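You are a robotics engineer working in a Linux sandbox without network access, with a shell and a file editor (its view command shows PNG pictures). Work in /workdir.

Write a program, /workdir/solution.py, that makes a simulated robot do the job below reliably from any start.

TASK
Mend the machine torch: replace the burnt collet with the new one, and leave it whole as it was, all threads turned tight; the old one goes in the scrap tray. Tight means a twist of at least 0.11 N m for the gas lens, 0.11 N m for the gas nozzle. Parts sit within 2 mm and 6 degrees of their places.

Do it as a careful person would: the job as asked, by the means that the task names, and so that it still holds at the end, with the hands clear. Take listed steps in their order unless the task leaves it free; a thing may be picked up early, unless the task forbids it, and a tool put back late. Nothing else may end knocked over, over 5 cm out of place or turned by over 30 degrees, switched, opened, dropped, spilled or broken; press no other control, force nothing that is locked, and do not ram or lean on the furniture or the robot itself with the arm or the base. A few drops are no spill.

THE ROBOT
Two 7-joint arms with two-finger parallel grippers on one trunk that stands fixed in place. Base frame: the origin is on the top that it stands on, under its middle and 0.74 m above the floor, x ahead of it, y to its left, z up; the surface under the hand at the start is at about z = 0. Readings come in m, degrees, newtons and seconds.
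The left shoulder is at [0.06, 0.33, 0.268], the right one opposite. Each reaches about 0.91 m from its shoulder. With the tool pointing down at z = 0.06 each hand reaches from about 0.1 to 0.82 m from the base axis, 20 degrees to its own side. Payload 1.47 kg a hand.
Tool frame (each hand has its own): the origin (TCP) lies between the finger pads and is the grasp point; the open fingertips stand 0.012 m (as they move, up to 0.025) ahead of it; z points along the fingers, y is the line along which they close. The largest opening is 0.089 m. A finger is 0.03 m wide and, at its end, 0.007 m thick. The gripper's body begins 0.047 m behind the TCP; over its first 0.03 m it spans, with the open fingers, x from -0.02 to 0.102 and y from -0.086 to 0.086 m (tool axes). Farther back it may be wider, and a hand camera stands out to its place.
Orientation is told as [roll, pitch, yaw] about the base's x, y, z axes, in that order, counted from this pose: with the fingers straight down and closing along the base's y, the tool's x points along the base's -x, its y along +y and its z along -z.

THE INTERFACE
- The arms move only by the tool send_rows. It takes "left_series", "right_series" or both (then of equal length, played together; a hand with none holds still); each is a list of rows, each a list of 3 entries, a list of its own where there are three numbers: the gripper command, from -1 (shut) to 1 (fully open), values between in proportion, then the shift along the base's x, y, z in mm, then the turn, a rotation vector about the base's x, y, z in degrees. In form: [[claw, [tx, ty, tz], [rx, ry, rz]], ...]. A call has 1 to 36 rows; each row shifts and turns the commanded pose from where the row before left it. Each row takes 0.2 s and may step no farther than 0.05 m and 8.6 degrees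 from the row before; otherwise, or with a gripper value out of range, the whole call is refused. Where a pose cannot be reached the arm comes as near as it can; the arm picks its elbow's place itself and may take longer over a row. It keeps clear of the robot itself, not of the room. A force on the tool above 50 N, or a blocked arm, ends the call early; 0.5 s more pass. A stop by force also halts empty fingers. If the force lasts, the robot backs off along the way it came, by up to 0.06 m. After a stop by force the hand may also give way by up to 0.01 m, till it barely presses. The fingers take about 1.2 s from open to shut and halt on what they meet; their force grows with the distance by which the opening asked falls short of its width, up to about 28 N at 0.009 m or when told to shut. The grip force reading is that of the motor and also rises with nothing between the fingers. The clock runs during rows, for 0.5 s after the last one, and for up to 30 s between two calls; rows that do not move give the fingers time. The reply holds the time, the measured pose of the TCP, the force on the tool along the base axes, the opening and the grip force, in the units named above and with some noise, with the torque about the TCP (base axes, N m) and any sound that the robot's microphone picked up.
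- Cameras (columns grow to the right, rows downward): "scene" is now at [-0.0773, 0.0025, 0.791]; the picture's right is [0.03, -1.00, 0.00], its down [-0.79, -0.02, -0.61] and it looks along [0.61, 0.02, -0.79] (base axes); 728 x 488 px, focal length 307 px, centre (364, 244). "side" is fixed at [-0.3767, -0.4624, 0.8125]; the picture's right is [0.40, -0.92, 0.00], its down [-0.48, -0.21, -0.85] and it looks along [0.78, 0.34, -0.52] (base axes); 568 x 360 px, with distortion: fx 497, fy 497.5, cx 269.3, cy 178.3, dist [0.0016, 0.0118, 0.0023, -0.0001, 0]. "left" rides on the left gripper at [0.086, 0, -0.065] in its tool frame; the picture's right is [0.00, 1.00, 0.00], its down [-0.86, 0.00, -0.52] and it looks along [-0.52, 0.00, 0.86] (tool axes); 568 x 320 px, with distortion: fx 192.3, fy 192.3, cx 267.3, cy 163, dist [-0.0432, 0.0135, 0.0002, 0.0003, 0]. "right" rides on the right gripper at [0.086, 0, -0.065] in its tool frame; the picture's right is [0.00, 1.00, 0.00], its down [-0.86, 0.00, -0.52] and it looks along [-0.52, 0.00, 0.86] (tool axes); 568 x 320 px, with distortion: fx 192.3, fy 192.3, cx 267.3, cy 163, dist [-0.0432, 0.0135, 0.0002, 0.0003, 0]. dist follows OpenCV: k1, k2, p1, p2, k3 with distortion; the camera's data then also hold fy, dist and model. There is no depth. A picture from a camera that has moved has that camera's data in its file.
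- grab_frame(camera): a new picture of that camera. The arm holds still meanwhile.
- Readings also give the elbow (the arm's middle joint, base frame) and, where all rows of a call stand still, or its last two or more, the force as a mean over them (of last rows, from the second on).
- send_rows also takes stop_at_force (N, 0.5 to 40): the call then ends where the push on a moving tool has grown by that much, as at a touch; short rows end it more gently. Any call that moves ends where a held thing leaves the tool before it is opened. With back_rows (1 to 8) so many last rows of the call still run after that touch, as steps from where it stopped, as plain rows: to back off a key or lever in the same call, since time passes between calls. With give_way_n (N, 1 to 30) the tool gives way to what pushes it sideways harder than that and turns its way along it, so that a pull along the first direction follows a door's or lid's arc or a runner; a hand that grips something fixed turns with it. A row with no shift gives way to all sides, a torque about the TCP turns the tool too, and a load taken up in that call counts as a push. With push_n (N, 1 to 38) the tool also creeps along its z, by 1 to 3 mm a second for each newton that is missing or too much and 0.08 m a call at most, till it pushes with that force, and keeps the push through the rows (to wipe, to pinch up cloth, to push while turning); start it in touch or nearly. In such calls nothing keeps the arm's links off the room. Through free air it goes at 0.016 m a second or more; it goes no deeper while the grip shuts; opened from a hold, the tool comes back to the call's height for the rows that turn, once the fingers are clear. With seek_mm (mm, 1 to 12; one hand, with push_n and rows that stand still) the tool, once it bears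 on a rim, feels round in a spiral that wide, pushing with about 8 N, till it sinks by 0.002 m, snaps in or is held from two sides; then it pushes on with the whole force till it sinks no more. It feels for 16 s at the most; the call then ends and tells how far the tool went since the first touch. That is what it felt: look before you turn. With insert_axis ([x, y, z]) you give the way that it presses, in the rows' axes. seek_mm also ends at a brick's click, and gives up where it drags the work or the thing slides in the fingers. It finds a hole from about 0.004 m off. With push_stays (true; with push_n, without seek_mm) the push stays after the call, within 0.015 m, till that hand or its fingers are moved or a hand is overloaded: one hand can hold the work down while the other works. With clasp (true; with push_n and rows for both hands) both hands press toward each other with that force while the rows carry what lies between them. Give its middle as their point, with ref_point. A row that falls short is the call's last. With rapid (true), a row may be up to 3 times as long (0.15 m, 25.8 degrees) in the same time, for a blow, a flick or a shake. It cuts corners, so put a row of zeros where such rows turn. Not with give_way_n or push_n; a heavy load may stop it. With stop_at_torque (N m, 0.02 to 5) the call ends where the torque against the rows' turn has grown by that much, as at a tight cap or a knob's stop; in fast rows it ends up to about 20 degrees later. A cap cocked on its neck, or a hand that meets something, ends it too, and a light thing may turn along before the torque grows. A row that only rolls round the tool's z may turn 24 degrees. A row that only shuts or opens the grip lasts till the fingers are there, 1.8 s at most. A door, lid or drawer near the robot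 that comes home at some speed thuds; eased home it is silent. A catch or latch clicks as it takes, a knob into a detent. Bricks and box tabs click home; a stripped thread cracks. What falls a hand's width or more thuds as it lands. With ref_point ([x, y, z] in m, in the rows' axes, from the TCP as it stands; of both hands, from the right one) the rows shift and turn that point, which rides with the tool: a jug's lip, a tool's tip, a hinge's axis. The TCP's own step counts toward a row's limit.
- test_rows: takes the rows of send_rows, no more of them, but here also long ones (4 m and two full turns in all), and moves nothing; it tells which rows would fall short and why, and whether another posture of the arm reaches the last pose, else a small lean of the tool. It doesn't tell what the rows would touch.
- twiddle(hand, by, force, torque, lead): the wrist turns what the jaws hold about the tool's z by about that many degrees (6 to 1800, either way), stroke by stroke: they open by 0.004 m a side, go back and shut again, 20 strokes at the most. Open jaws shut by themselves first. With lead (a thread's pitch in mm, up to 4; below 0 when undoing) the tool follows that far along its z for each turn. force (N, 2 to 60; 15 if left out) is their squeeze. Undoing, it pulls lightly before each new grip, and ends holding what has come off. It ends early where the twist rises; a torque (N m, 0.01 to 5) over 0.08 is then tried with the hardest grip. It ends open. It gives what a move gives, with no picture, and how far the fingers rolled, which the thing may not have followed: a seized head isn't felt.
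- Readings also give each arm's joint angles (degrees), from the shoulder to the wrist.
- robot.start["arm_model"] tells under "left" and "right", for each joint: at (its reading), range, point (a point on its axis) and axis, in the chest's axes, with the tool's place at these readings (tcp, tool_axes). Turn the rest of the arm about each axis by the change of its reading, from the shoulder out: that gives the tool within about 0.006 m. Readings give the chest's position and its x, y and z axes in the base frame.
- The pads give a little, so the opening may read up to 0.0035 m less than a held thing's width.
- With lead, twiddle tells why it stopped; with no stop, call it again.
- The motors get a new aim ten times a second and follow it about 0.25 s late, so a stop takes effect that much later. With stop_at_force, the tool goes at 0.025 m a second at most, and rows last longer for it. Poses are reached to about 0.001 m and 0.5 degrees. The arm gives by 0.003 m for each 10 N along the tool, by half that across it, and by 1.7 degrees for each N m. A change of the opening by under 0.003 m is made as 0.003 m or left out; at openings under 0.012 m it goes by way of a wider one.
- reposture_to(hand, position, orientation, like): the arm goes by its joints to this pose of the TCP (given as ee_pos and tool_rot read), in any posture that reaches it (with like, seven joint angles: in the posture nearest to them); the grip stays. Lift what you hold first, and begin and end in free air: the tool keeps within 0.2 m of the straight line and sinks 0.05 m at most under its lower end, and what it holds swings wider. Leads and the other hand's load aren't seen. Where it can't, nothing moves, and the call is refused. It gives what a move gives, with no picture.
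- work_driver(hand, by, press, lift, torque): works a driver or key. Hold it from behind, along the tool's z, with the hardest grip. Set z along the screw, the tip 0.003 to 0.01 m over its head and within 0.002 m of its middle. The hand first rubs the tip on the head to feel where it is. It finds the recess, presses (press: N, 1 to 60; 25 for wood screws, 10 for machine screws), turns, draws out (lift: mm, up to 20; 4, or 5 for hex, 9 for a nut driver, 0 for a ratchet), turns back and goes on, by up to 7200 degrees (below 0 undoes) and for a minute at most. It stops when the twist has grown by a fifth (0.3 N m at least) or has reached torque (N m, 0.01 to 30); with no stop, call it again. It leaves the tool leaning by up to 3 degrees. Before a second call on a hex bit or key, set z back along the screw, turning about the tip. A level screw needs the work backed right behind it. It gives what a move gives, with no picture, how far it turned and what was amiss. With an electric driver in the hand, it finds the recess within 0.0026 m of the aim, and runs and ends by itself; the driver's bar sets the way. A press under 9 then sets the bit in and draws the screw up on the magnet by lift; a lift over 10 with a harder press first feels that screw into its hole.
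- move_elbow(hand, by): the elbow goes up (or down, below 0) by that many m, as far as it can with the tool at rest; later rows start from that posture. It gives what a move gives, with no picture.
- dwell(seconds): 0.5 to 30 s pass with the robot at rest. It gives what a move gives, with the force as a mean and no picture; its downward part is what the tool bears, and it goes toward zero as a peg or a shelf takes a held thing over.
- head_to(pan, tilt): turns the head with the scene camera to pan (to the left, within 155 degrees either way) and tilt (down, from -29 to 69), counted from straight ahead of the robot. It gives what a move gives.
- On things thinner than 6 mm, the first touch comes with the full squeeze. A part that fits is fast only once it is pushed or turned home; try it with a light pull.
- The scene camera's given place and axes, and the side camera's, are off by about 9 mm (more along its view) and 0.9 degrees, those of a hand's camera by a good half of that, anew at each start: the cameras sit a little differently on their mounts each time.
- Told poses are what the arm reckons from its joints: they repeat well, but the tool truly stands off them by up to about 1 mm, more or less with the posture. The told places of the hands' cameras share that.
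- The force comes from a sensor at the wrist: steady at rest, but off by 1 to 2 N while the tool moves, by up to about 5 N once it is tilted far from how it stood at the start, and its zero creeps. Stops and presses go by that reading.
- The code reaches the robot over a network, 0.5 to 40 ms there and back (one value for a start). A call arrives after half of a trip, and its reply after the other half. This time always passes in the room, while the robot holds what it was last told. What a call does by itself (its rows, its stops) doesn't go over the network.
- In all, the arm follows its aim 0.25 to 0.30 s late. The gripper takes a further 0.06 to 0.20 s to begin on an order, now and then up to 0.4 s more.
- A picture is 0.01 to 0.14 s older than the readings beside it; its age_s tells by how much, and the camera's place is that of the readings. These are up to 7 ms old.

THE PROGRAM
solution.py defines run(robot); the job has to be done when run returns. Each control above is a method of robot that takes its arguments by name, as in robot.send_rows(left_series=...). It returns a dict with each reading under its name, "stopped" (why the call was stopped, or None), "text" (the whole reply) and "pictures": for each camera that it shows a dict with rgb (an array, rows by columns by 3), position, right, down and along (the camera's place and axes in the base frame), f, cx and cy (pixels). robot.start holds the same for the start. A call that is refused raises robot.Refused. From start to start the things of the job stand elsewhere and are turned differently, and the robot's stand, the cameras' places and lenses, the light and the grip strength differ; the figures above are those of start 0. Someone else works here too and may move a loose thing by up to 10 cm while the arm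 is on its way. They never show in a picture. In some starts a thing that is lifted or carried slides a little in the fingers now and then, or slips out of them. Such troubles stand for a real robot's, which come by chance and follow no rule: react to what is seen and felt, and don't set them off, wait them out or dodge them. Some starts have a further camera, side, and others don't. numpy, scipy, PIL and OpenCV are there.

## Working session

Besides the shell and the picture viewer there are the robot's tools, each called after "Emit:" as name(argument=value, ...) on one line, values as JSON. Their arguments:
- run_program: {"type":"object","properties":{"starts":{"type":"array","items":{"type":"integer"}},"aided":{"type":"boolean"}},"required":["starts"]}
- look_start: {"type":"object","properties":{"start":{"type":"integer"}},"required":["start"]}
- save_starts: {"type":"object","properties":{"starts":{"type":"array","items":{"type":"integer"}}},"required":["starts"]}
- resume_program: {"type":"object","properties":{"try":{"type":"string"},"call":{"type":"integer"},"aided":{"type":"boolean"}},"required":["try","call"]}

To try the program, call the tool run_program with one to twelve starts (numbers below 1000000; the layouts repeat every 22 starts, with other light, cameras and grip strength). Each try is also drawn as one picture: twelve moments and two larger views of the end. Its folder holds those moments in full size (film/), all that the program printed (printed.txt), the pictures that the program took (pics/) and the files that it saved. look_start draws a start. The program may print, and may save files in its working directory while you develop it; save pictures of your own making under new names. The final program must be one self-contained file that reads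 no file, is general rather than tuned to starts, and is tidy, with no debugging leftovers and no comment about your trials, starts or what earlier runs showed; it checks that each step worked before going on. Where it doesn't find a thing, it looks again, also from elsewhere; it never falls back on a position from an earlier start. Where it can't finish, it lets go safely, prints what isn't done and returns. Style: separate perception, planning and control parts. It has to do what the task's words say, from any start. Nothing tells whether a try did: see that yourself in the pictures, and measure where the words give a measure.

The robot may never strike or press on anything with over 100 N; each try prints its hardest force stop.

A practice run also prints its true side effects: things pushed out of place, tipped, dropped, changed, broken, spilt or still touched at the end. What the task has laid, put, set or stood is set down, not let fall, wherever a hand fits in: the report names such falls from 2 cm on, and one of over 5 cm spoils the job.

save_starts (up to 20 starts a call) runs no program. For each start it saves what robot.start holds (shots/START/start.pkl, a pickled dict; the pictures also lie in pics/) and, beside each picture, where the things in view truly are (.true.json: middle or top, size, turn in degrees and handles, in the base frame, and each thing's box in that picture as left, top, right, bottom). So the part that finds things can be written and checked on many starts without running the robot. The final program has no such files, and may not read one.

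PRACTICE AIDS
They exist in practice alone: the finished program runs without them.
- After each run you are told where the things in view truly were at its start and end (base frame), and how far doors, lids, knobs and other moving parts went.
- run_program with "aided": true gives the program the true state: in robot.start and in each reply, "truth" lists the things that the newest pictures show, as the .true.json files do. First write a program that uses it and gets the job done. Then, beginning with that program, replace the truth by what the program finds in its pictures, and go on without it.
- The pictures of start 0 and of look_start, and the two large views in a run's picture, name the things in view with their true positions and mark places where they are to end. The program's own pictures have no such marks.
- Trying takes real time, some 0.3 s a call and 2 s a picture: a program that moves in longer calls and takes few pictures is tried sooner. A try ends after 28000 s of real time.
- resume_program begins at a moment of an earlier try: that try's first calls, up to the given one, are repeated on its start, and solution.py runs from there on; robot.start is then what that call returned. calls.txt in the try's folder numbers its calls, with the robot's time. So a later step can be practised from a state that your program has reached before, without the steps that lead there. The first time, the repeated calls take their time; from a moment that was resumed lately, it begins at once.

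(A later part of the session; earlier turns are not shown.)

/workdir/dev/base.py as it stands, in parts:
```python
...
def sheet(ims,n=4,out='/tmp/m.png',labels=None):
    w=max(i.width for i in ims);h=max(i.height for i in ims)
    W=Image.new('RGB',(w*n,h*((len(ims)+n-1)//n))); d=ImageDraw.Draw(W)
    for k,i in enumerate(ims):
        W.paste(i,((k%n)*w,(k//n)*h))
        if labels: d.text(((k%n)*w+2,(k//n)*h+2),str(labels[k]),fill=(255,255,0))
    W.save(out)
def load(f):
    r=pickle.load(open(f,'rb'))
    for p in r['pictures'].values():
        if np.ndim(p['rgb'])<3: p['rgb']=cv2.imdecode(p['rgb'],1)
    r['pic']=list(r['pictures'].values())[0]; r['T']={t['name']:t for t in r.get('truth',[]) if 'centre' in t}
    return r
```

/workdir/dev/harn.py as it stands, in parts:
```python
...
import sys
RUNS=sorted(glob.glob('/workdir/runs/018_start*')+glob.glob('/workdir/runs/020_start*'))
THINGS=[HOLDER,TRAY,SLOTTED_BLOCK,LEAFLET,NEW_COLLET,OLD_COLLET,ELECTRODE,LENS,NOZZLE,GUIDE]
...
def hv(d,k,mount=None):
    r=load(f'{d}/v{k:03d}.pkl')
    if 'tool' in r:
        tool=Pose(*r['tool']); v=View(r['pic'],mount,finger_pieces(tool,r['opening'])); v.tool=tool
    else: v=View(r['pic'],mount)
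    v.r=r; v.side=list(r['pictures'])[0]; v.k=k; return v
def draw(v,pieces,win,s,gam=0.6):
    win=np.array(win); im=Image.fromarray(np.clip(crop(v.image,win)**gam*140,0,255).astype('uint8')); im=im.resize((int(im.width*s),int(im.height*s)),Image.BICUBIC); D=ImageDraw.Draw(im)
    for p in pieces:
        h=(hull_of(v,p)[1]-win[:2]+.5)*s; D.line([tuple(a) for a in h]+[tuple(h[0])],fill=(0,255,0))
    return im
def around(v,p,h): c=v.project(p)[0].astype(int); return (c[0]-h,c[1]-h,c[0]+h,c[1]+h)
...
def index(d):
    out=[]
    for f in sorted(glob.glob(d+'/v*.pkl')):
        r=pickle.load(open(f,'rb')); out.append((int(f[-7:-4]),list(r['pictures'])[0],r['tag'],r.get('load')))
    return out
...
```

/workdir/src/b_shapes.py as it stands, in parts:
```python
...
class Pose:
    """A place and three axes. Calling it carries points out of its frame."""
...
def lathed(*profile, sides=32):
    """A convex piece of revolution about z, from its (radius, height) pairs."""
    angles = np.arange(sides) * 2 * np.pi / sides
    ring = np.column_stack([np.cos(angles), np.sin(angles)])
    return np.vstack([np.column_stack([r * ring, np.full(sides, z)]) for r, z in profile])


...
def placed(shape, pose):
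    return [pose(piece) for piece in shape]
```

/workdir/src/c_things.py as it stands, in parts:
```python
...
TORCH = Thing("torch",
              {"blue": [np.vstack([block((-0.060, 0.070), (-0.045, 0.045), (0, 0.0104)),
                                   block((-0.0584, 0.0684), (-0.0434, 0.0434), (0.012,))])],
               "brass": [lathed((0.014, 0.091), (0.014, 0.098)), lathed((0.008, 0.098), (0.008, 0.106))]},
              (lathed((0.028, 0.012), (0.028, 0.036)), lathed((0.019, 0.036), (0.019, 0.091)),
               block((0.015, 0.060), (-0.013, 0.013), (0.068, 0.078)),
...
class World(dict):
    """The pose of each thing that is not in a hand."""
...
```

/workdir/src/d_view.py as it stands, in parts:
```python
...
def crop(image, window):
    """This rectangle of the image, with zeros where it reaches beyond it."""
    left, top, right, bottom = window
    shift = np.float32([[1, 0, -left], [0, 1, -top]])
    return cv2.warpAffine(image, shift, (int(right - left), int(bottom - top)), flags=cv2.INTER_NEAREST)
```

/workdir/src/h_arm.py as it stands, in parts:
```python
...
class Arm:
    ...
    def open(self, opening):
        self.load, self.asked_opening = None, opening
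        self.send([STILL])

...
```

```bash
cd /workdir && awk '/burnt collet in/,/screw the gas lens on/' runs/022_start415/printed.txt | cut -c1-260 | head -75
```

```text
Done: put the burnt collet in the scrap tray.
      r pick/approach/open 1 t 280.1 p [0.3515, 0.1111, 0.071] e [-0.2 -0.3 -0.5] r [0.2, -2.0, -120.8] F [0.0, -0.1, -0.3] Tz -0.01 w 0.0325 j [11, 36, 50, 110, -35, 53, 20] 
      r approach/travel/follow 10 t 282.6 p [0.355, 0.1989, 0.1064] e [-0.2 -0.1 -0.1] r [0.2, -0.1, -90.2] F [-0.1, -0.2, -0.3] Tz -0.01 w 0.0325 j [22, 46, 52, 89, -39, 64, -6] 
   v024 right approach
   * refine True new collet at [0.3511 0.2002 0.    ] yaw 0.0 lean 0.0 ERR [ 0.1  1.2 -0.5] tyaw -153.0 ttilt 0 cpu 0.0
      r approach/move/follow 3 t 283.9 p [0.3508, 0.2, 0.0633] e [-0.3 -0.2 -0.2] r [0.1, -0.1, -90.2] F [-0.4, -0.5, 0.1] Tz -0.02 w 0.0325 j [22, 50, 51, 91, -43, 60, -3] 
      r pick/feel/follow 5 t 285.5 p [0.3514, 0.2001, 0.0466] e [ 0.3 -0.1 -0.4] r [0.2, -0.1, -90.2] F [0.3, -0.2, -0.3] Tz -0.01 w 0.0325 j [23, 51, 49, 91, -44, 58, -3] 
      r transfer/pick/shut_on 1 t 286.9 p [0.3513, 0.2001, 0.0467] e [ 0.2 -0.1 -0.3] r [0.2, -0.1, -90.2] F [0.2, -0.2, -0.2] Tz -0.01 w 0.0119 j [23, 51, 49, 91, -44, 58, -3] 
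      r pick/feel/follow 4 t 288.3 p [0.3513, 0.2006, 0.0624] e [0.2 0.4 0.4] r [0.2, -0.1, -90.2] F [-0.3, -0.2, -0.6] Tz -0.01 w 0.0119 j [23, 50, 50, 90, -43, 60, -3] 
      r carry/travel/follow 18 t 292.5 p [0.2248, -0.0994, 0.1634] e [-0.3  0.2 -0.2] r [0.0, 0.1, -120.6] F [0.3, -0.3, -0.1] Tz -0.02 w 0.0119 j [-78, 46, 135, 156, -34, 65, 24] 
   v025 right carry
   * check_grip None new collet at [ 0.223  -0.1017  0.117 ] yaw -30.6 lean 7.6 ERR [ 0.1  0.1 -1.6] tyaw 172.0 ttilt 0 cpu 0.1
   * refine True torch at [ 0.2246 -0.0993  0.    ] yaw -90.9 lean 0.0 ERR [-0.4  0.7] cpu 0.1
      r insert/move/follow 2 t 293.7 p [0.2232, -0.1023, 0.1633] e [ 0.  -0.  -0.1] r [0.1, 7.8, -120.8] F [0.1, -0.3, 0.0] Tz -0.01 w 0.0119 j [-83, 54, 137, 162, -40, 60, 26] 
      r insert/move/follow 2 t 294.6 p [0.2233, -0.1023, 0.157] e [ 0.1 -0.  -0.4] r [0.1, 7.7, -120.8] F [-0.2, -0.4, -0.2] Tz -0.01 w 0.0119 j [-84, 53, 137, 163, -40, 59, 26] 
      r insert/feel/follow 9 t 295.9 p [0.2234, -0.1019, 0.1514] e [ 0.2  0.4 -0. ] r [0.1, 7.7, -120.8] F [-0.2, -1.0, 0.6] Tz -0.01 w 0.0119 j [-84, 52, 136, 163, -40, 57, 26] stopped in row 4 (right hand): the force on the tool changed by as much as was ask
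      r put/insert/seek 2 t 302.0 p [0.2235, -0.1036, 0.1397] e [0. 0. 0.] r [-0.7, 8.1, -120.9] F [0.3, 0.5, 0.5] Tz 0.0 w 0.0119 j [-84, 52, 134, 165, -42, 55, 26] the right tool went since the first touch: [0.0, -0.0017, -0.0116] | stopped in row 2 (right h
      r insert/move/follow 2 t 302.9 p [0.2235, -0.1037, 0.1598] e [ 0.  -0.1  0.4] r [-0.7, 8.0, -120.9] F [-0.2, -0.4, -0.1] Tz -0.02 w 0.0119 j [-84, 54, 136, 163, -40, 59, 25] 
      r insert/move/follow 2 t 303.9 p [0.2231, -0.1019, 0.1637] e [-0.1  0.4  0.3] r [-0.1, 7.7, -120.8] F [-0.1, -0.5, 0.1] Tz -0.01 w 0.0119 j [-83, 54, 137, 162, -39, 60, 26] 
   v026 right insert
   * check_grip None new collet at [ 0.2242 -0.0995  0.1173] yaw -30.8 lean 1.8 ERR [ 0.4  0.9 -2.2] tyaw 172.0 ttilt 6 cpu 0.1
   * refine True torch at [ 0.2244 -0.0991  0.    ] yaw -90.9 lean 0.0 ERR [-0.6  0.9] cpu 0.1
      r insert/move/follow 2 t 305.1 p [0.2227, -0.1023, 0.1632] e [ 0.2  0.4 -0.1] r [0.2, 9.9, -120.8] F [0.0, -0.3, -0.1] Tz 0.0 w 0.0119 j [-85, 56, 138, 164, -41, 59, 26] 
      r insert/move/follow 2 t 306.0 p [0.222, -0.1028, 0.1575] e [-0.5 -0.1  0.2] r [0.1, 9.9, -120.8] F [-0.1, -0.2, -0.1] Tz -0.01 w 0.0119 j [-85, 55, 137, 165, -42, 58, 27] 
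      r insert/feel/follow 9 t 307.3 p [0.2224, -0.1025, 0.1513] e [-0.1  0.2 -0. ] r [0.2, 9.8, -120.7] F [-0.6, -1.4, 0.3] Tz -0.01 w 0.0119 j [-85, 55, 136, 165, -43, 57, 27] stopped in row 4 (right hand): the force on the tool changed by as much as was ask
      r put/insert/seek 2 t 310.6 p [0.2227, -0.1044, 0.1408] e [0. 0. 0.] r [-0.1, 9.9, -120.8] F [0.3, 0.6, 0.4] Tz 0.0 w 0.0119 j [-85, 54, 134, 166, -45, 55, 27] the right tool went since the first touch: [-0.0001, -0.0019, -0.0101] | stopped in row 2 (rig
      r insert/move/follow 2 t 311.6 p [0.2221, -0.1045, 0.1595] e [-0.6 -0.1  0.2] r [-0.1, 9.9, -120.8] F [-0.3, -0.3, -0.6] Tz -0.01 w 0.0119 j [-85, 57, 137, 165, -42, 59, 27] 
      r insert/move/follow 2 t 312.6 p [0.222, -0.1028, 0.1638] e [-0.5 -0.1  0.5] r [0.0, 9.4, -120.8] F [-0.2, -0.1, -0.2] Tz -0.02 w 0.0119 j [-84, 56, 137, 164, -41, 60, 27] 
   v027 right insert
   * check_grip None new collet at [ 0.2237 -0.0995  0.1175] yaw -30.8 lean 0.8 ERR [-0.2  0.7 -2. ] tyaw 172.0 ttilt 7 cpu 0.1
   * refine True torch at [ 0.2246 -0.0995  0.    ] yaw -90.8 lean 0.0 ERR [-0.4  0.5] cpu 0.1
      r insert/move/follow 2 t 313.7 p [0.2229, -0.1035, 0.1635] e [ 0.3 -0.2  0.3] r [-0.1, 10.1, -120.8] F [-0.6, -0.3, -0.4] Tz -0.02 w 0.0119 j [-84, 57, 137, 164, -42, 60, 27] 
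      r insert/move/follow 2 t 314.7 p [0.2229, -0.1037, 0.1572] e [ 0.3 -0.4  0. ] r [-0.1, 10.1, -120.8] F [0.0, -0.2, 0.1] Tz 0.0 w 0.0119 j [-84, 56, 136, 165, -43, 58, 27] 
      r insert/feel/follow 9 t 316.0 p [0.2231, -0.1034, 0.1506] e [ 0.5 -0.1 -0. ] r [-0.1, 10.0, -120.8] F [-0.2, -1.2, 0.0] Tz 0.0 w 0.0119 j [-84, 55, 135, 165, -44, 57, 27] stopped in row 4 (right hand): the force on the tool changed by as much as was ask
      r put/insert/seek 2 t 319.5 p [0.2225, -0.1042, 0.1404] e [0. 0. 0.] r [-0.1, 10.2, -120.9] F [0.3, 0.1, 0.0] Tz 0.0 w 0.0119 j [-85, 55, 134, 167, -45, 55, 28] the right tool went since the first touch: [-0.0003, -0.0011, -0.0101] | stopped in row 2 (ri
      r insert/move/follow 2 t 320.4 p [0.2224, -0.1043, 0.1592] e [-0.1 -0.1  0. ] r [-0.1, 10.3, -120.9] F [0.2, -0.5, -0.1] Tz -0.01 w 0.0119 j [-84, 57, 136, 165, -43, 59, 27] 
      r insert/move/follow 2 t 321.4 p [0.2228, -0.1034, 0.1632] e [ 0.2 -0.1  0. ] r [-0.1, 10.3, -120.9] F [0.0, -0.1, -0.3] Tz -0.01 w 0.0119 j [-84, 57, 137, 164, -42, 60, 27] 
   v028 right insert
   * check_grip None new collet at [ 0.2256 -0.0981  0.1171] yaw -30.9 lean 4.1 ERR [ 0.   1.  -1.5] tyaw 172.0 ttilt 7 cpu 0.1
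   * refine True torch at [ 0.2245 -0.0993  0.    ] yaw -90.8 lean 0.0 ERR [-0.5  0.7] cpu 0.1
      r insert/move/follow 2 t 322.5 p [0.2235, -0.1021, 0.1643] e [ 0.1 -0.4  0.8] r [-0.2, 6.2, -120.9] F [-0.1, -0.4, -0.1] Tz -0.01 w 0.0119 j [-81, 54, 136, 161, -39, 62, 27] 
      r insert/move/follow 2 t 323.5 p [0.2236, -0.1019, 0.1577] e [ 0.2 -0.2  0.2] r [-0.2, 6.3, -120.9] F [-0.1, -0.5, -0.1] Tz -0.01 w 0.0119 j [-81, 53, 135, 161, -40, 61, 27] 
      r insert/feel/follow 9 t 325.8 p [0.2242, -0.1018, 0.1323] e [ 0.8 -0.1 -0. ] r [-0.2, 6.2, -120.9] F [-0.2, -1.1, 1.2] Tz 0.0 w 0.0119 j [-81, 50, 131, 164, -44, 56, 28] stopped in row 9 (right hand): the force on the tool changed by as much as was aske
      r transfer/put/open 1 t 327.2 p [0.2242, -0.1018, 0.1323] e [ 0.8 -0.1 -0. ] r [-0.2, 6.2, -120.9] F [0.1, -0.6, 0.4] Tz 0.0 w 0.0325 j [-81, 50, 131, 164, -44, 56, 28] 
      r put/move/follow 2 t 328.2 p [0.2241, -0.1021, 0.1532] e [ 0.7 -0.4 -0.2] r [-0.2, 6.3, -120.9] F [-0.3, -0.5, 0.2] Tz -0.01 w 0.0325 j [-80, 53, 134, 162, -41, 60, 27] 
   v029 right put
Done: fit the new collet.
      r pick/approach/open 1 t 329.2 p [0.2241, -0.1022, 0.1531] e [ 0.7 -0.5 -0.3] r [-0.2, 6.2, -120.9] F [-0.4, -0.4, 0.2] Tz -0.01 w 0.0244 j [-80, 53, 134, 162, -41, 60, 27] 
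      r approach/travel/follow 10 t 331.8 p [0.2305, 0.0405, 0.1093] e [ 0.5  0.  -0.2] r [-0.1, 0.1, -120.8] F [0.2, -0.4, 0.2] Tz -0.01 w 0.0244 j [-38, 4, 104, 139, -6, 41, 11] 
   v030 right approach
   * refine True spares holder at [0.2308 0.09   0.    ] yaw -90.8 lean 0.0 ERR [0.8 1.  0. ] tyaw -90.0 ttilt 0 cpu 0.1
      r side_views/travel/follow 7 t 334.0 p [0.1879, 0.066, 0.1094] e [ 0.8 -0.1 -0.1] r [-0.1, 0.1, -120.8] F [-0.2, -0.5, 0.1] Tz 0.0 w 0.0244 j [-33, -1, 105, 138, 2, 41, 11] 
   v031 right side_views
      r side_views/travel/follow 8 t 336.2 p [0.2736, 0.0143, 0.1097] e [ 0.7 -0.6  0.2] r [-0.1, 0.1, -120.8] F [-0.2, -0.6, 0.3] Tz 0.0 w 0.0244 j [-38, 12, 96, 139, -18, 43, 12] 
   v032 right side_views
   * measure_lean True electrode at [0.2292 0.0392 0.006 ] yaw -90.7 lean 4.7 ERR [-0.2  0.4 -0.6] tyaw -90.0 ttilt 5 cpu 0.1
      r approach/move/follow 3 t 337.5 p [0.2331, 0.0432, 0.1057] e [ 0.8 -0.3  0.4] r [-0.5, -4.8, -121.0] F [0.1, -0.6, 0.2] Tz -0.01 w 0.0244 j [-11, 12, 76, 134, -15, 48, 17] 
      r pick/feel/follow 8 t 339.7 p [0.2328, 0.0431, 0.0698] e [ 0.5 -0.4 -0.5] r [-0.5, -4.8, -120.9] F [-0.1, -0.6, 0.2] Tz -0.01 w 0.0244 j [-1, 18, 66, 135, -23, 44, 23] 
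      r transfer/pick/shut_on 1 t 341.1 p [0.2328, 0.043, 0.0697] e [ 0.5 -0.5 -0.6] r [-0.5, -4.8, -120.9] F [-0.1, -0.8, 0.1] Tz -0.01 w 0.0041 j [-1, 18, 66, 135, -23, 44, 23] 
      r pick/feel/follow 8 t 343.3 p [0.2333, 0.043, 0.1017] e [ 1.  -0.5 -0.1] r [-0.5, -4.8, -120.9] F [0.1, -0.4, -0.2] Tz -0.01 w 0.0041 j [-9, 12, 74, 134, -15, 48, 17] 
      r carry/travel/follow 12 t 346.2 p [0.2252, -0.0988, 0.1918] e [ 0.7  0.5 -0.2] r [-0.3, 0.0, -121.1] F [0.0, -0.4, 0.2] Tz -0.02 w 0.0041 j [-73, 51, 134, 152, -35, 73, 27] 
   v033 right carry
   * check_grip None electrode at [ 0.225  -0.098   0.1278] yaw -91.1 lean 0.9 ERR [-0.1  0.5 -0.7] tyaw -88.0 ttilt 0 cpu 0.1
   * refine True torch at [ 0.2247 -0.0996  0.    ] yaw -90.7 lean 0.0 ERR [-0.3  0.4] cpu 0.1
      r insert/move/follow 2 t 347.4 p [0.226, -0.0998, 0.1918] e [ 0.9 -0.3 -0.2] r [-0.2, -0.7, -120.9] F [0.0, -0.2, -0.4] Tz -0.01 w 0.0041 j [-72, 51, 134, 151, -35, 73, 27] 
      r insert/move/follow 2 t 348.4 p [0.2263, -0.0997, 0.1859] e [ 1.2 -0.2 -0.1] r [-0.2, -0.7, -120.9] F [-0.1, -0.3, -0.1] Tz 0.0 w 0.0041 j [-72, 51, 133, 152, -35, 72, 27] 
      r insert/feel/follow 12 t 351.3 p [0.2261, -0.0996, 0.1483] e [ 1.  -0.1 -0. ] r [-0.2, -0.7, -120.9] F [-0.5, -0.3, 0.6] Tz -0.01 w 0.0041 j [-72, 48, 128, 156, -39, 65, 28] stopped in row 12 (right hand): the force on the tool changed by as much as was
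      r transfer/put/open 1 t 352.4 p [0.2261, -0.0996, 0.1482] e [ 1.  -0.1 -0.1] r [-0.2, -0.7, -120.9] F [-0.2, -0.5, 0.1] Tz -0.01 w 0.0241 j [-72, 48, 128, 156, -39, 65, 28] 
      r put/move/follow 3 t 353.6 p [0.226, -0.0995, 0.1888] e [0.9 0.  0.3] r [-0.2, -0.6, -120.9] F [-0.2, -0.3, 0.1] Tz -0.01 w 0.0241 j [-72, 51, 133, 152, -36, 73, 27] 
   v034 right put
Done: fit the electrode.
      r pick/approach/open 1 t 354.8 p [0.226, -0.0995, 0.1888] e [0.9 0.  0.3] r [-0.2, -0.7, -120.9] F [-0.2, -0.2, 0.2] Tz -0.01 w 0.042 j [-72, 51, 133, 152, -36, 73, 27] 
      r approach/travel/follow 12 t 357.8 p [0.3673, -0.0214, 0.1065] e [ 1.2 -0.2 -0. ] r [-0.1, -0.1, -90.8] F [-0.4, -0.6, 0.2] Tz -0.01 w 0.042 j [-36, 39, 86, 130, -48, 57, -9] 
   v035 right approach
   * refine True gas lens at [ 0.3663 -0.0209  0.    ] yaw -60.7 lean 0.0 ERR [ 0.3  0.1 -0. ] tyaw -37.0 ttilt 0 cpu 0.0
```

```bash
cd /workdir && for p in "new collet" "burnt collet" electrode "gas lens" "gas nozzle" "wire guide"; do echo "== $p"; grep -H "check_grip None $p" runs/02[12]_*/printed.txt | sed 's/runs.02._start//; s/.printed.txt: *. check_grip None//; s/ at .*lean/ lean/; s/tyaw \S* //; s/ cpu.*//' | sed "s/ $p//" | awk '{printf "%s ; ", $0; if (NR%3==0) print ""}'; echo; done
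```

```text
== new collet
1 lean 0.1 ERR [-0.2  1.3  0.5] ttilt 1 ; 396 lean 1.2 ERR [0.9 1.8 0.2] ttilt 0 ; 398 lean 2.8 ERR [ 0.7 -0.1 -0.2] ttilt 1 ; 
399 lean 0.5 ERR [ 0.8  0.5 -0.2] ttilt 0 ; 400 lean 0.9 ERR [ 0.1 -2.1  0.5] ttilt 0 ; 401 lean 0.2 ERR [-0.  -0.5  0.1] ttilt 0 ; 
402 lean 0.6 ERR [-0.6 -0.6 -0.3] ttilt 1 ; 405 lean 3.0 ERR [-0.8 -0.5 -0.1] ttilt 0 ; 410 lean 1.3 ERR [-0.7 -0.6  0.3] ttilt 1 ; 
411 lean 1.3 ERR [ 0.5 -0.5 -0.2] ttilt 0 ; 412 lean 2.1 ERR [-0.  -0.8 -0.6] ttilt 2 ; 413 lean 1.3 ERR [1.6 0.2 0.4] ttilt 1 ; 
415 lean 7.6 ERR [ 0.1  0.1 -1.6] ttilt 0 ; 415 lean 1.8 ERR [ 0.4  0.9 -2.2] ttilt 6 ; 415 lean 0.8 ERR [-0.2  0.7 -2. ] ttilt 7 ; 
415 lean 4.1 ERR [ 0.   1.  -1.5] ttilt 7 ; 
== burnt collet
1 lean 0.8 ERR [-0.3  1.5 -0.2] ttilt 0 ; 396 lean 1.3 ERR [-0.2  1.1 -0.2] ttilt 1 ; 398 lean 1.6 ERR [1.  0.7 0.1] ttilt 1 ; 
399 lean 0.5 ERR [ 0.2 -0.2  0. ] ttilt 0 ; 400 lean 2.9 ERR [ 1.  -1.7 -0.5] ttilt 0 ; 401 lean 1.4 ERR [ 0.6 -1.2 -0.7] ttilt 1 ; 
402 lean 0.3 ERR [-0.6 -0.9  0.3] ttilt 1 ; 405 lean 2.4 ERR [-0.   0.5  0.5] ttilt 0 ; 410 lean 3.6 ERR [-0.3 -0.5  1.4] ttilt 1 ; 
411 lean 0.9 ERR [-0.5 -0.7 -0.1] ttilt 1 ; 412 lean 0.4 ERR [1.  0.7 0.3] ttilt 0 ; 413 lean 1.5 ERR [ 1.3 -0.   0. ] ttilt 1 ; 
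415 lean 2.0 ERR [0.3 0.7 1.3] ttilt 0 ; 
== electrode
1 lean 0.2 ERR [-0.2  0.6  0.1] ttilt 0 ; 1 lean 0.1 ERR [-0.1  0.9  0.7] ttilt 0 ; 1 lean 0.1 ERR [-0.3  0.5 -0.2] ttilt 1 ; 
396 lean 0.2 ERR [0.4 1.6 0.4] ttilt 0 ; 396 lean 0.4 ERR [ 1.   1.7 -0.2] ttilt 0 ; 396 lean 0.1 ERR [-0.4  0.9 -0.1] ttilt 1 ; 
398 lean 0.6 ERR [1.6 0.7 0.8] ttilt 0 ; 398 lean 0.6 ERR [1.  0.4 0.3] ttilt 0 ; 398 lean 0.6 ERR [ 1.3 -0.2 -0.4] ttilt 1 ; 
399 lean 0.2 ERR [1.  0.4 0.2] ttilt 0 ; 399 lean 0.8 ERR [ 0.6  0.7 -0.3] ttilt 0 ; 399 lean 0.8 ERR [-0.4 -0.6 -0.4] ttilt 0 ; 
400 lean 0.3 ERR [-0.3 -1.5  0.2] ttilt 0 ; 400 lean 0.1 ERR [ 0.6 -1.5  0.2] ttilt 0 ; 400 lean 1.1 ERR [ 0.  -2.  -0.8] ttilt 0 ; 
401 lean 0.6 ERR [ 0.8 -0.5  0.9] ttilt 0 ; 401 lean 0.5 ERR [ 0.2 -0.4  0.8] ttilt 0 ; 401 lean 0.7 ERR [ 0.2 -0.4  0.2] ttilt 0 ; 
402 lean 0.6 ERR [-0.7  0.5  2.2] ttilt 0 ; 402 lean 0.5 ERR [-1.   0.6  2. ] ttilt 1 ; 402 lean 1.6 ERR [-0.3 -0.1 -0.3] ttilt 0 ; 
405 lean 0.6 ERR [-0.1 -0.7  0.7] ttilt 0 ; 405 lean 1.0 ERR [-0.8 -0.1  0.3] ttilt 1 ; 405 lean 2.0 ERR [-0.5 -0.8 -0.1] ttilt 1 ; 
410 lean 1.4 ERR [ 0.3 -0.6 -0.3] ttilt 0 ; 410 lean 0.8 ERR [ 0.3 -0.5  0. ] ttilt 1 ; 410 lean 0.2 ERR [-0.4  0.1 -0.6] ttilt 0 ; 
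411 lean 0.0 ERR [-0.4 -0.7  0.6] ttilt 0 ; 411 lean 0.6 ERR [ 0.  -0.3  0.6] ttilt 0 ; 411 lean 0.1 ERR [ 0.  -0.5  0.5] ttilt 1 ; 
412 lean 0.8 ERR [1.  0.3 0.2] ttilt 0 ; 412 lean 0.5 ERR [0.6 0.9 0.5] ttilt 0 ; 412 lean 1.1 ERR [1.1 0.6 1.3] ttilt 0 ; 
413 lean 0.1 ERR [ 1.6 -0.4 -8.7] ttilt 1 ; 413 lean 0.1 ERR [ 1.6 -0.4 -9.5] ttilt 1 ; 413 lean 0.8 ERR [1.2 0.6 0.2] ttilt 0 ; 
415 lean 0.4 ERR [-0.6  0.6  0.6] ttilt 0 ; 415 lean 1.4 ERR [-0.2  0.5  0.2] ttilt 0 ; 415 lean 0.9 ERR [-0.1  0.5 -0.7] ttilt 0 ; 

== gas lens
1 lean 0.1 ERR [-0.6  1.5 -0.4] ttilt 0 ; 1 lean 0.2 ERR [-0.1  1.2  0. ] ttilt 0 ; 396 lean 0.1 ERR [0.1 0.7 0.6] ttilt 0 ; 
396 lean 0.2 ERR [0.6 1.2 0.9] ttilt 0 ; 398 lean 0.2 ERR [ 0.7 -0.2 -0.1] ttilt 0 ; 398 lean 0.1 ERR [ 0.4 -0.7 -0.9] ttilt 0 ; 
399 lean 0.1 ERR [0.7 0.  0.3] ttilt 0 ; 399 lean 0.4 ERR [ 0.  -0.2  0.1] ttilt 0 ; 400 lean 0.1 ERR [ 0.5 -2.   0.1] ttilt 0 ; 
400 lean 0.1 ERR [-0.5 -2.4 -0.3] ttilt 0 ; 401 lean 0.2 ERR [ 0.9  0.1 -0.2] ttilt 0 ; 401 lean 0.3 ERR [ 0.3 -1.4 -0.3] ttilt 0 ; 
402 lean 0.2 ERR [-1.   0.3  0.8] ttilt 0 ; 402 lean 0.4 ERR [-1.8 -1.  -0.6] ttilt 0 ; 405 lean 0.1 ERR [-0.3 -0.6  0.2] ttilt 0 ; 
405 lean 0.3 ERR [-0.7 -0.8  0.6] ttilt 0 ; 410 lean 0.0 ERR [-1.5  0.6 -0.1] ttilt 0 ; 410 lean 0.1 ERR [-0.6 -0.8  0.2] ttilt 0 ; 
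411 lean 0.1 ERR [ 1.   0.9 -0.6] ttilt 0 ; 411 lean 0.2 ERR [-1.2  0.4  0.2] ttilt 0 ; 412 lean 0.2 ERR [-0.   0.9  0.4] ttilt 0 ; 
412 lean 0.6 ERR [ 0.6 -0.2 -0.2] ttilt 0 ; 413 lean 0.1 ERR [ 0.6  1.9 -0.7] ttilt 0 ; 413 lean 0.3 ERR [-0.1  1.1 -0.2] ttilt 0 ; 
415 lean 0.1 ERR [ 0.5 -0.5 -0.4] ttilt 0 ; 415 lean 0.4 ERR [-0.5  0.6 -0.6] ttilt 0 ; 
== gas nozzle
1 lean 0.2 ERR [-0.2  0.9  0.3] ttilt 0 ; 1 lean 0.1 ERR [-0.3  1.4 -0.6] ttilt 0 ; 396 lean 0.2 ERR [ 0.1  1.6 -0.1] ttilt 0 ; 
396 lean 0.1 ERR [0.6 1.7 0.2] ttilt 0 ; 398 lean 0.1 ERR [ 1.2 -0.1 -0.2] ttilt 0 ; 398 lean 0.2 ERR [1.6 0.4 0.2] ttilt 0 ; 
399 lean 0.1 ERR [1.6 1.2 0.2] ttilt 0 ; 399 lean 0.0 ERR [-0.3  0.2  0.1] ttilt 0 ; 400 lean 0.4 ERR [ 0.1 -0.8  1. ] ttilt 0 ; 
400 lean 0.3 ERR [ 0.  -1.9  0.2] ttilt 0 ; 401 lean 0.2 ERR [ 0.7 -0.6  0.2] ttilt 0 ; 401 lean 0.3 ERR [ 0.4 -0.4  0.6] ttilt 0 ; 
402 lean 0.1 ERR [-1.1 -0.7  0.6] ttilt 0 ; 402 lean 0.1 ERR [-0.9 -0.2 -0.3] ttilt 0 ; 405 lean 0.1 ERR [-1.1  0.1  0.8] ttilt 0 ; 
405 lean 0.1 ERR [-0.4 -0.4  0.1] ttilt 0 ; 410 lean 0.1 ERR [-0.8 -0.1  0.9] ttilt 0 ; 410 lean 0.2 ERR [ 0.3 -0.4 -0.1] ttilt 0 ; 
411 lean 0.1 ERR [ 0.5 -1.1  0.2] ttilt 0 ; 411 lean 0.1 ERR [-0.9 -0.4 -0.4] ttilt 0 ; 412 lean 0.1 ERR [-0.2 -0.2 -0.4] ttilt 0 ; 
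412 lean 0.1 ERR [0.7 0.  0.1] ttilt 0 ; 413 lean 0.2 ERR [-1.5 -0.  -2.7] ttilt 0 ; 413 lean 0.1 ERR [ 1.5  0.4 -0.3] ttilt 0 ; 
415 lean 0.2 ERR [-1.1 -0.  -0.1] ttilt 0 ; 415 lean 0.2 ERR [-0.4  0.2  0. ] ttilt 0 ; 
== wire guide
1 lean 0.1 ERR [1.2 0.5 0.6] ttilt 0 ; 1 lean 0.2 ERR [0.7 0.7 0.2] ttilt 0 ; 396 lean 0.2 ERR [0.3 0.9 0.2] ttilt 0 ; 
396 lean 0.2 ERR [ 0.9  1.4 -0.3] ttilt 0 ; 398 lean 0.3 ERR [ 0.8 -1.4 -0.2] ttilt 0 ; 398 lean 0.2 ERR [ 1.5 -1.1  0.6] ttilt 0 ; 
399 lean 3.3 ERR [ 0.5 -0.2 -0.1] ttilt 4 ; 399 lean 0.1 ERR [ 0.3 -0.2  0.4] ttilt 0 ; 400 lean 0.3 ERR [ 0.3 -1.6 -0.1] ttilt 0 ; 
400 lean 0.1 ERR [ 0.1 -1.1 -0.2] ttilt 0 ; 401 lean 0.2 ERR [ 0.1 -1.4 -0.1] ttilt 0 ; 401 lean 0.1 ERR [ 0.2 -1.6  0. ] ttilt 0 ; 
402 lean 0.1 ERR [-0.   0.1 -0.6] ttilt 0 ; 402 lean 0.1 ERR [ 0.   0.2 -0.2] ttilt 0 ; 405 lean 0.1 ERR [-0.4 -0.1 -0.1] ttilt 0 ; 
405 lean 0.1 ERR [-0.7 -0.8 -0.4] ttilt 0 ; 410 lean 0.1 ERR [-0.8 -0.2  0.1] ttilt 0 ; 410 lean 0.2 ERR [-0.4 -0.6  0.2] ttilt 0 ; 
411 lean 0.2 ERR [-1.6 -0.5 -0. ] ttilt 0 ; 411 lean 0.1 ERR [-1.2 -0.1 -0.3] ttilt 0 ; 412 lean 0.2 ERR [ 1.2  0.4 -0. ] ttilt 0 ; 
412 lean 0.2 ERR [1.8 0.5 0.2] ttilt 0 ; 413 lean 0.3 ERR [1.8 0.2 0.6] ttilt 0 ; 413 lean 0.8 ERR [1.6 1.2 0.9] ttilt 0 ; 
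415 lean 0.2 ERR [-0.4 -0.   0.1] ttilt 0 ; 415 lean 0.2 ERR [-0.3 -0.9 -0.2] ttilt 0 ; 
```

```bash
cd /workdir && awk '/Done: unscrew the gas lens/,/Done: pull the el/' runs/022_start413/printed.txt | cut -c1-200; awk '/Done: take the wire/,/Done: unscrew the gas nozzle/' runs/022_start413/printed.txt | tail -12 | cut -c1-200
```

```text
Done: unscrew the gas lens.
      l pick/approach/open 1 t 236.0 p [0.543, 0.0953, 0.0622] e [-0.1 -0.2 -0.3] r [0.0, 0.0, 105.7] F [0.1, 0.2, 0.0] Tz -0.01 w 0.0245 j [12, 26, 14, 112, -9, 42, -41] 
      l approach/travel/follow 15 t 239.6 p [0.5136, 0.2656, 0.1886] e [-0.2  0.1  0.1] r [0.1, 0.2, 165.6] F [0.1, -0.2, 0.2] Tz -0.01 w 0.0245 j [2, 0, 5, 123, 0, 56, -6] 
   v017 left approach
   * refine True torch at [0.514  0.2652 0.    ] yaw 45.7 lean 0.0 ERR [1.  0.2] cpu 0.1
      l approach/move/follow 2 t 240.7 p [0.5137, 0.2655, 0.1841] e [-0.3  0.3 -0.4] r [0.1, 0.2, 165.6] F [0.1, 0.0, 0.5] Tz -0.01 w 0.0245 j [2, 0, 5, 123, 0, 55, -6] 
      l pick/feel/follow 9 t 243.1 p [0.5141, 0.2655, 0.1494] e [ 0.1  0.3 -0.1] r [0.1, 0.2, 165.6] F [0.2, -0.2, 0.4] Tz 0.0 w 0.0245 j [2, 3, 5, 126, 0, 49, -6] 
      l transfer/pick/shut_on 1 t 244.4 p [0.5141, 0.2655, 0.1493] e [ 0.1  0.3 -0.2] r [0.1, 0.2, 165.5] F [0.1, 0.0, 0.3] Tz 0.0 w 0.0041 j [2, 3, 5, 126, 0, 49, -6] 
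      l pick/feel/follow 9 t 246.8 p [0.5139, 0.2655, 0.1881] e [-0.1  0.3 -0.3] r [0.1, 0.2, 165.6] F [0.1, 0.3, 0.0] Tz -0.02 w 0.0041 j [2, 0, 5, 123, 0, 56, -6] 
      l carry/travel/follow 10 t 249.3 p [0.4112, 0.1682, 0.1466] e [-0.2  0.4  0.2] r [0.1, 0.1, 135.7] F [0.0, 0.2, 0.1] Tz -0.01 w 0.0041 j [11, -9, 13, 141, 3, 47, -22] 
   v018 left carry
   * check_grip None electrode at [0.4116 0.1685 0.0728] yaw 15.7 lean 0.1 ERR [ 1.6 -0.4 -8.7] tyaw 16.0 ttilt 1 cpu 0.1
   * refine True spares holder at [0.376 0.134 0.   ] yaw 45.7 lean 0.0 ERR [ 1. -0.  0.] tyaw 45.0 ttilt 0 cpu 0.1
      l insert/move/follow 3 t 250.7 p [0.4102, 0.1692, 0.1158] e [-0.3 -0.1 -0. ] r [0.1, 0.1, 135.7] F [-0.2, 0.2, 0.1] Tz 0.0 w 0.0041 j [11, -6, 13, 143, 2, 42, -21] 
   v019 left insert
   * check_grip None electrode at [0.4106 0.1695 0.042 ] yaw 15.7 lean 0.1 ERR [ 1.6 -0.4 -9.5] tyaw 16.0 ttilt 1 cpu 0.1
   * refine True spares holder at [0.3761 0.1342 0.    ] yaw 45.7 lean 0.0 ERR [1.1 0.2 0. ] tyaw 45.0 ttilt 0 cpu 0.1
      l insert/move/follow 2 t 251.8 p [0.4102, 0.1693, 0.1158] e [-0.5 -0.1 -0. ] r [0.1, 0.1, 135.7] F [0.0, 0.2, 0.1] Tz 0.0 w 0.0041 j [11, -6, 13, 143, 2, 42, -21] 
      l insert/move/follow 2 t 252.8 p [0.4106, 0.17, 0.1097] e [-0.1  0.6 -0.1] r [0.1, 0.1, 135.7] F [0.1, 0.1, 0.3] Tz -0.01 w 0.0041 j [11, -5, 13, 144, 2, 40, -21] 
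      l insert/feel/follow 10 t 255.3 p [0.411, 0.1695, 0.0735] e [ 0.3  0.1 -0.3] r [0.1, 0.1, 135.7] F [-0.1, 0.4, 0.2] Tz 0.0 w 0.0041 j [11, 0, 13, 145, 0, 34, -19] 
      l transfer/put/open 1 t 256.4 p [0.411, 0.1695, 0.0734] e [ 0.3  0.1 -0.4] r [0.1, 0.1, 135.7] F [0.0, 0.0, 0.3] Tz 0.0 w 0.024 j [11, 0, 13, 145, 0, 34, -19] 
      l put/move/follow 3 t 257.6 p [0.4104, 0.1694, 0.109] e [-0.3 -0.  -0.5] r [0.1, 0.1, 135.7] F [-0.1, -0.1, 0.3] Tz -0.01 w 0.024 j [11, -5, 13, 144, 2, 40, -21] 
   v020 left put
Done: pull the electrode out.
      l pick/unscrew/resists_pull 2 t 140.7 p [0.5132, 0.2639, 0.1316] e [-0.6 -1.7 -0. ] r [0.2, -0.3, -78.1] F [-1.2, -3.3, 0.1] Tz 0.0 w 0.0352 j [9, 5, 0, 128, 0, 46, 109] 
      l pick/unscrew/resists_pull 3 t 141.8 p [0.5139, 0.2657, 0.1347] e [0.1 0.1 0.1] r [0.2, -0.1, -77.9] F [-0.1, -0.2, -0.7] Tz 0.0 w 0.0352 j [9, 4, 0, 127, 0, 47, 110] 
      l pick/feel/follow 14 t 145.2 p [0.5134, 0.2659, 0.1964] e [-0.4  0.3  0.9] r [0.3, -0.1, -77.9] F [-0.2, -0.4, -0.4] Tz -0.01 w 0.0352 j [8, 0, 0, 122, 0, 57, 110] 
      l carry/travel/follow 20 t 149.8 p [0.6834, 0.2685, 0.1173] e [-0.   0.7 -0.2] r [-0.1, 0.2, -179.3] F [0.0, 0.0, -0.7] Tz 0.0 w 0.0352 j [0, 36, 6, 84, -4, 59, 9] 
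   v012 left carry
   * check_grip None gas nozzle at [0.6836 0.269  0.0793] yaw 60.7 lean 0.2 ERR [-1.5 -0.  -2.7] tyaw 80.0 ttilt 0 cpu 0.0
      l put/move/follow 4 t 151.2 p [0.6836, 0.2677, 0.0458] e [ 0.1  0.4 -0.2] r [-0.1, 0.2, -179.3] F [0.2, 0.0, -0.5] Tz 0.0 w 0.0352 j [1, 42, 5, 87, -5, 50, 9] 
      l put/feel/follow 10 t 153.4 p [0.6838, 0.2677, 0.0355] e [ 0.3  0.4 -0. ] r [-0.1, 0.1, -179.3] F [-0.2, -0.2, 0.5] Tz 0.0 w 0.0352 j [1, 43, 5, 87, -5, 49, 9] stopped in row 8 (left hand): the
      l transfer/put/open 1 t 154.6 p [0.6837, 0.2677, 0.0355] e [ 0.2  0.4 -0. ] r [-0.1, 0.1, -179.3] F [0.0, -0.2, 0.3] Tz 0.0 w 0.0564 j [1, 43, 5, 87, -5, 49, 9] 
      l put/move/follow 3 t 155.7 p [0.6835, 0.2675, 0.091] e [-0.   0.2  0.5] r [-0.1, 0.2, -179.3] F [-0.1, -0.1, -0.1] Tz -0.01 w 0.0564 j [1, 38, 6, 85, -4, 55, 9] 
   v013 left put
Done: unscrew the gas nozzle.
```

```bash
cd /workdir && cat >> dev/harn.py <<'E'
ALL={t.name:t for t in THINGS+[TORCH]}
def replay(d,k):
    """a saved view of the logging hook with its world"""
    r=load(f'{d}/v{k:03d}.pkl'); side=list(r['pictures'])[0]
    v=hv(d,k,r['mounts'].get(side)); v.world=World({ALL[n]:Pose(*p) for n,p in r['world'].items()})
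    v.load=r.get('load') and ALL[r['load']]; v.grip=v.load and Pose(*r['grip']); return v
E
cat > /tmp/a.py <<'E'
exec(open('/workdir/dev/harn.py').read())
ims=[]
for d,k in (('022_start413',18),('022_start413',19),('022_start402',18),('022_start402',19),('022_start415',25),('022_start405',25),('022_start410',22),('022_start413',12)):
    v=replay('/workdir/runs/'+d,k); pose=v.tool*v.grip
    w=around(v,pose((0,0,0.02)),45)
    ims.append(draw(v,[],w,3.4)); ims.append(draw(v,placed(v.load.shape,pose),w,3.4))
sheet(ims,4)
E
python3 /tmp/a.py
```

```text
(no output)
```

View /tmp/m.png

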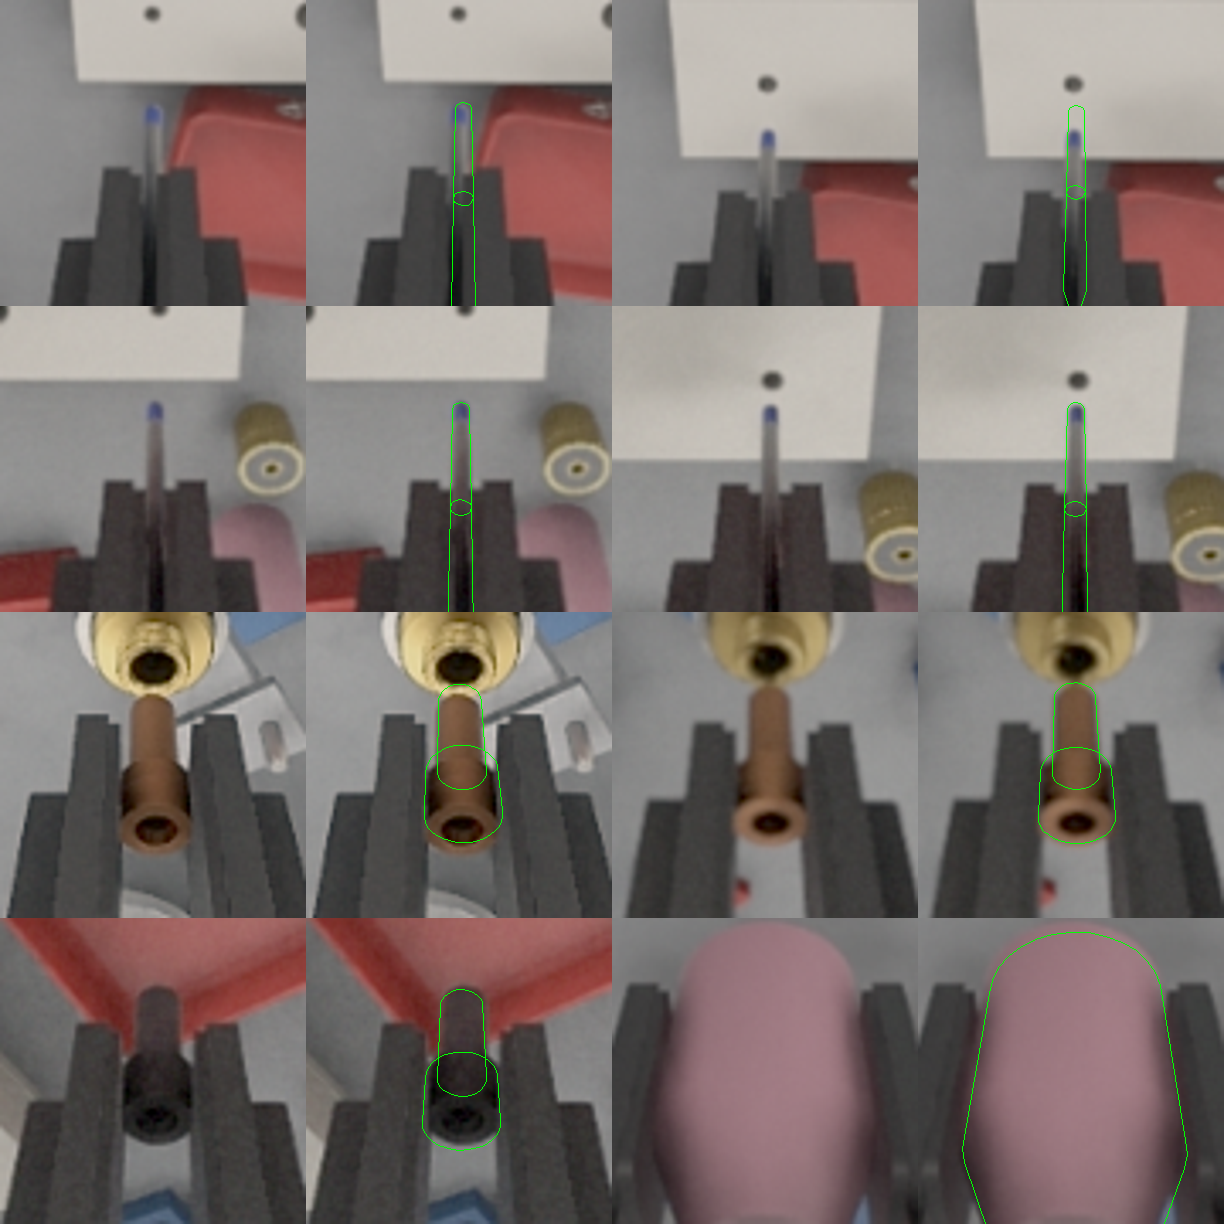

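```bash
cd /workdir && cat > /tmp/a.py <<'E'
exec(open('/workdir/dev/harn.py').read())
ims=[]
for d in sorted(glob.glob('/workdir/runs/02[12]_*')):
    for k,side,tag,ld in index(d):
        if ld=='electrode' and tag=='carry':
            v=replay(d,k); pose=v.tool*v.grip; w=around(v,pose((0,0,0.003)),12)
            c=crop(v.image,w); sm=cv2.GaussianBlur(c,(0,0),0.6); b=sm[...,2]-sm[...,0]; i=np.unravel_index(np.argmax(b[4:-4,8:-8]),(16,8)); px=sm[i[0]+4,i[1]+8]
            print(d[-3:],k,cv2.cvtColor(px[None,None],cv2.COLOR_RGB2HSV)[0,0],end=' | ')
            ims.append(draw(v,placed([lathed((0.001,0),(0.002,0.0013),(0.002,0.005))],pose),w,7))
sheet(ims,7)
E
python3 /tmp/a.py; for d in runs/02[12]_*; do echo $d; grep -E "(insert|put)/(feel|seek)|insert/seek" $d/printed.txt | sed 's/.* p \[[^,]*, [^,]*, \([^]]*\)\].*/\1/' | tr '\n' ' '; echo; done
```

```text
rt1 18 [230.8057   0.4778   0.7472] | rt1 30 [230.5103   0.5822   0.6429] | 396 18 [232.6893   0.5435   0.5962] | 396 30 [232.5367   0.5986   0.6116] | 398 18 [231.8239   0.5165   0.9505] | 398 30 [235.0615   0.5483   0.9099] | 399 21 [234.1023   0.4544   0.6661] | 399 33 [233.2577   0.565    0.659 ] | 400 18 [233.7569   0.4824   0.6718] | 400 30 [236.9102   0.5034   0.5982] | 401 18 [231.8745   0.5788   0.9967] | 401 30 [232.5581   0.6363   0.9715] | 402 18 [237.3905   0.4547   0.7526] | 402 30 [233.145    0.5556   0.6363] | 405 18 [231.237    0.5563   0.7434] | 405 30 [232.3802   0.5297   0.6524] | 410 18 [231.711    0.5632   0.9842] | 410 31 [230.8798   0.6659   0.8437] | 411 18 [233.121    0.4913   0.873 ] | 411 35 [233.5245   0.5329   0.9678] | 412 18 [236.0621   0.424    0.6494] | 412 35 [231.7531   0.5943   0.5927] | 413 18 [231.5431   0.5418   0.9377] | 413 30 [230.225    0.6015   0.8172] | 415 18 [231.2665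   0.6262   0.9573] | 415 33 [230.9921   0.6057   1.0697] | runs/021_start1
0.0349 0.0353 0.0302 0.0709 0.0509 0.1326 0.1484 0.1362 0.1338 0.1311 0.1199 
runs/022_start396
0.034 0.0357 0.0308 0.0705 0.0511 0.1334 0.1488 0.1357 0.1342 0.1313 0.1276 0.1196 
runs/022_start398
0.0344 0.0356 0.0296 0.0708 0.0507 0.1517 0.1331 0.1489 0.1367 0.1335 0.1315 0.1193 
runs/022_start399
0.0385 0.0359 0.0302 0.0708 0.0508 0.1327 0.1487 0.1366 0.1338 0.1347 0.1201 
runs/022_start400
0.0347 0.0362 0.0305 0.0709 0.0513 0.1326 0.1486 0.134 0.1315 0.1195 
runs/022_start401
0.0344 0.0356 0.0302 0.0704 0.0509 0.1329 0.1488 0.1369 0.1341 0.1441 0.1195 
runs/022_start402
0.0347 0.0382 0.0317 0.0716 0.0511 0.1339 0.1488 0.1355 0.1307 0.1206 
runs/022_start405
0.0345 0.0355 0.0308 0.0709 0.0506 0.1524 0.1328 0.149 0.135 0.1326 0.1309 0.1195 
runs/022_start410
0.035 0.0357 0.0301 0.0713 0.0518 0.1524 0.1326 0.1485 0.1337 0.131 0.1333 0.1195 
runs/022_start411
0.0343 0.0358 0.0301 0.0715 0.0515 0.1477 0.1329 0.1491 0.1339 0.131 0.1191 
runs/022_start412
0.0347 0.0357 0.0307 0.0707 0.0508 0.1383 0.1333 0.1495 0.1344 0.1341 0.1312 0.1208 
runs/022_start413
0.0341 0.0355 0.0302 0.0735 0.0512 0.133 0.1486 0.1372 0.134 0.1307 0.1265 
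runs/022_start415
0.0348 0.0355 0.0302 0.071 0.0517 0.1514 0.1397 0.1513 0.1408 0.1506 0.1404 0.1323 0.1483 0.1335 0.1313 0.1196 
```

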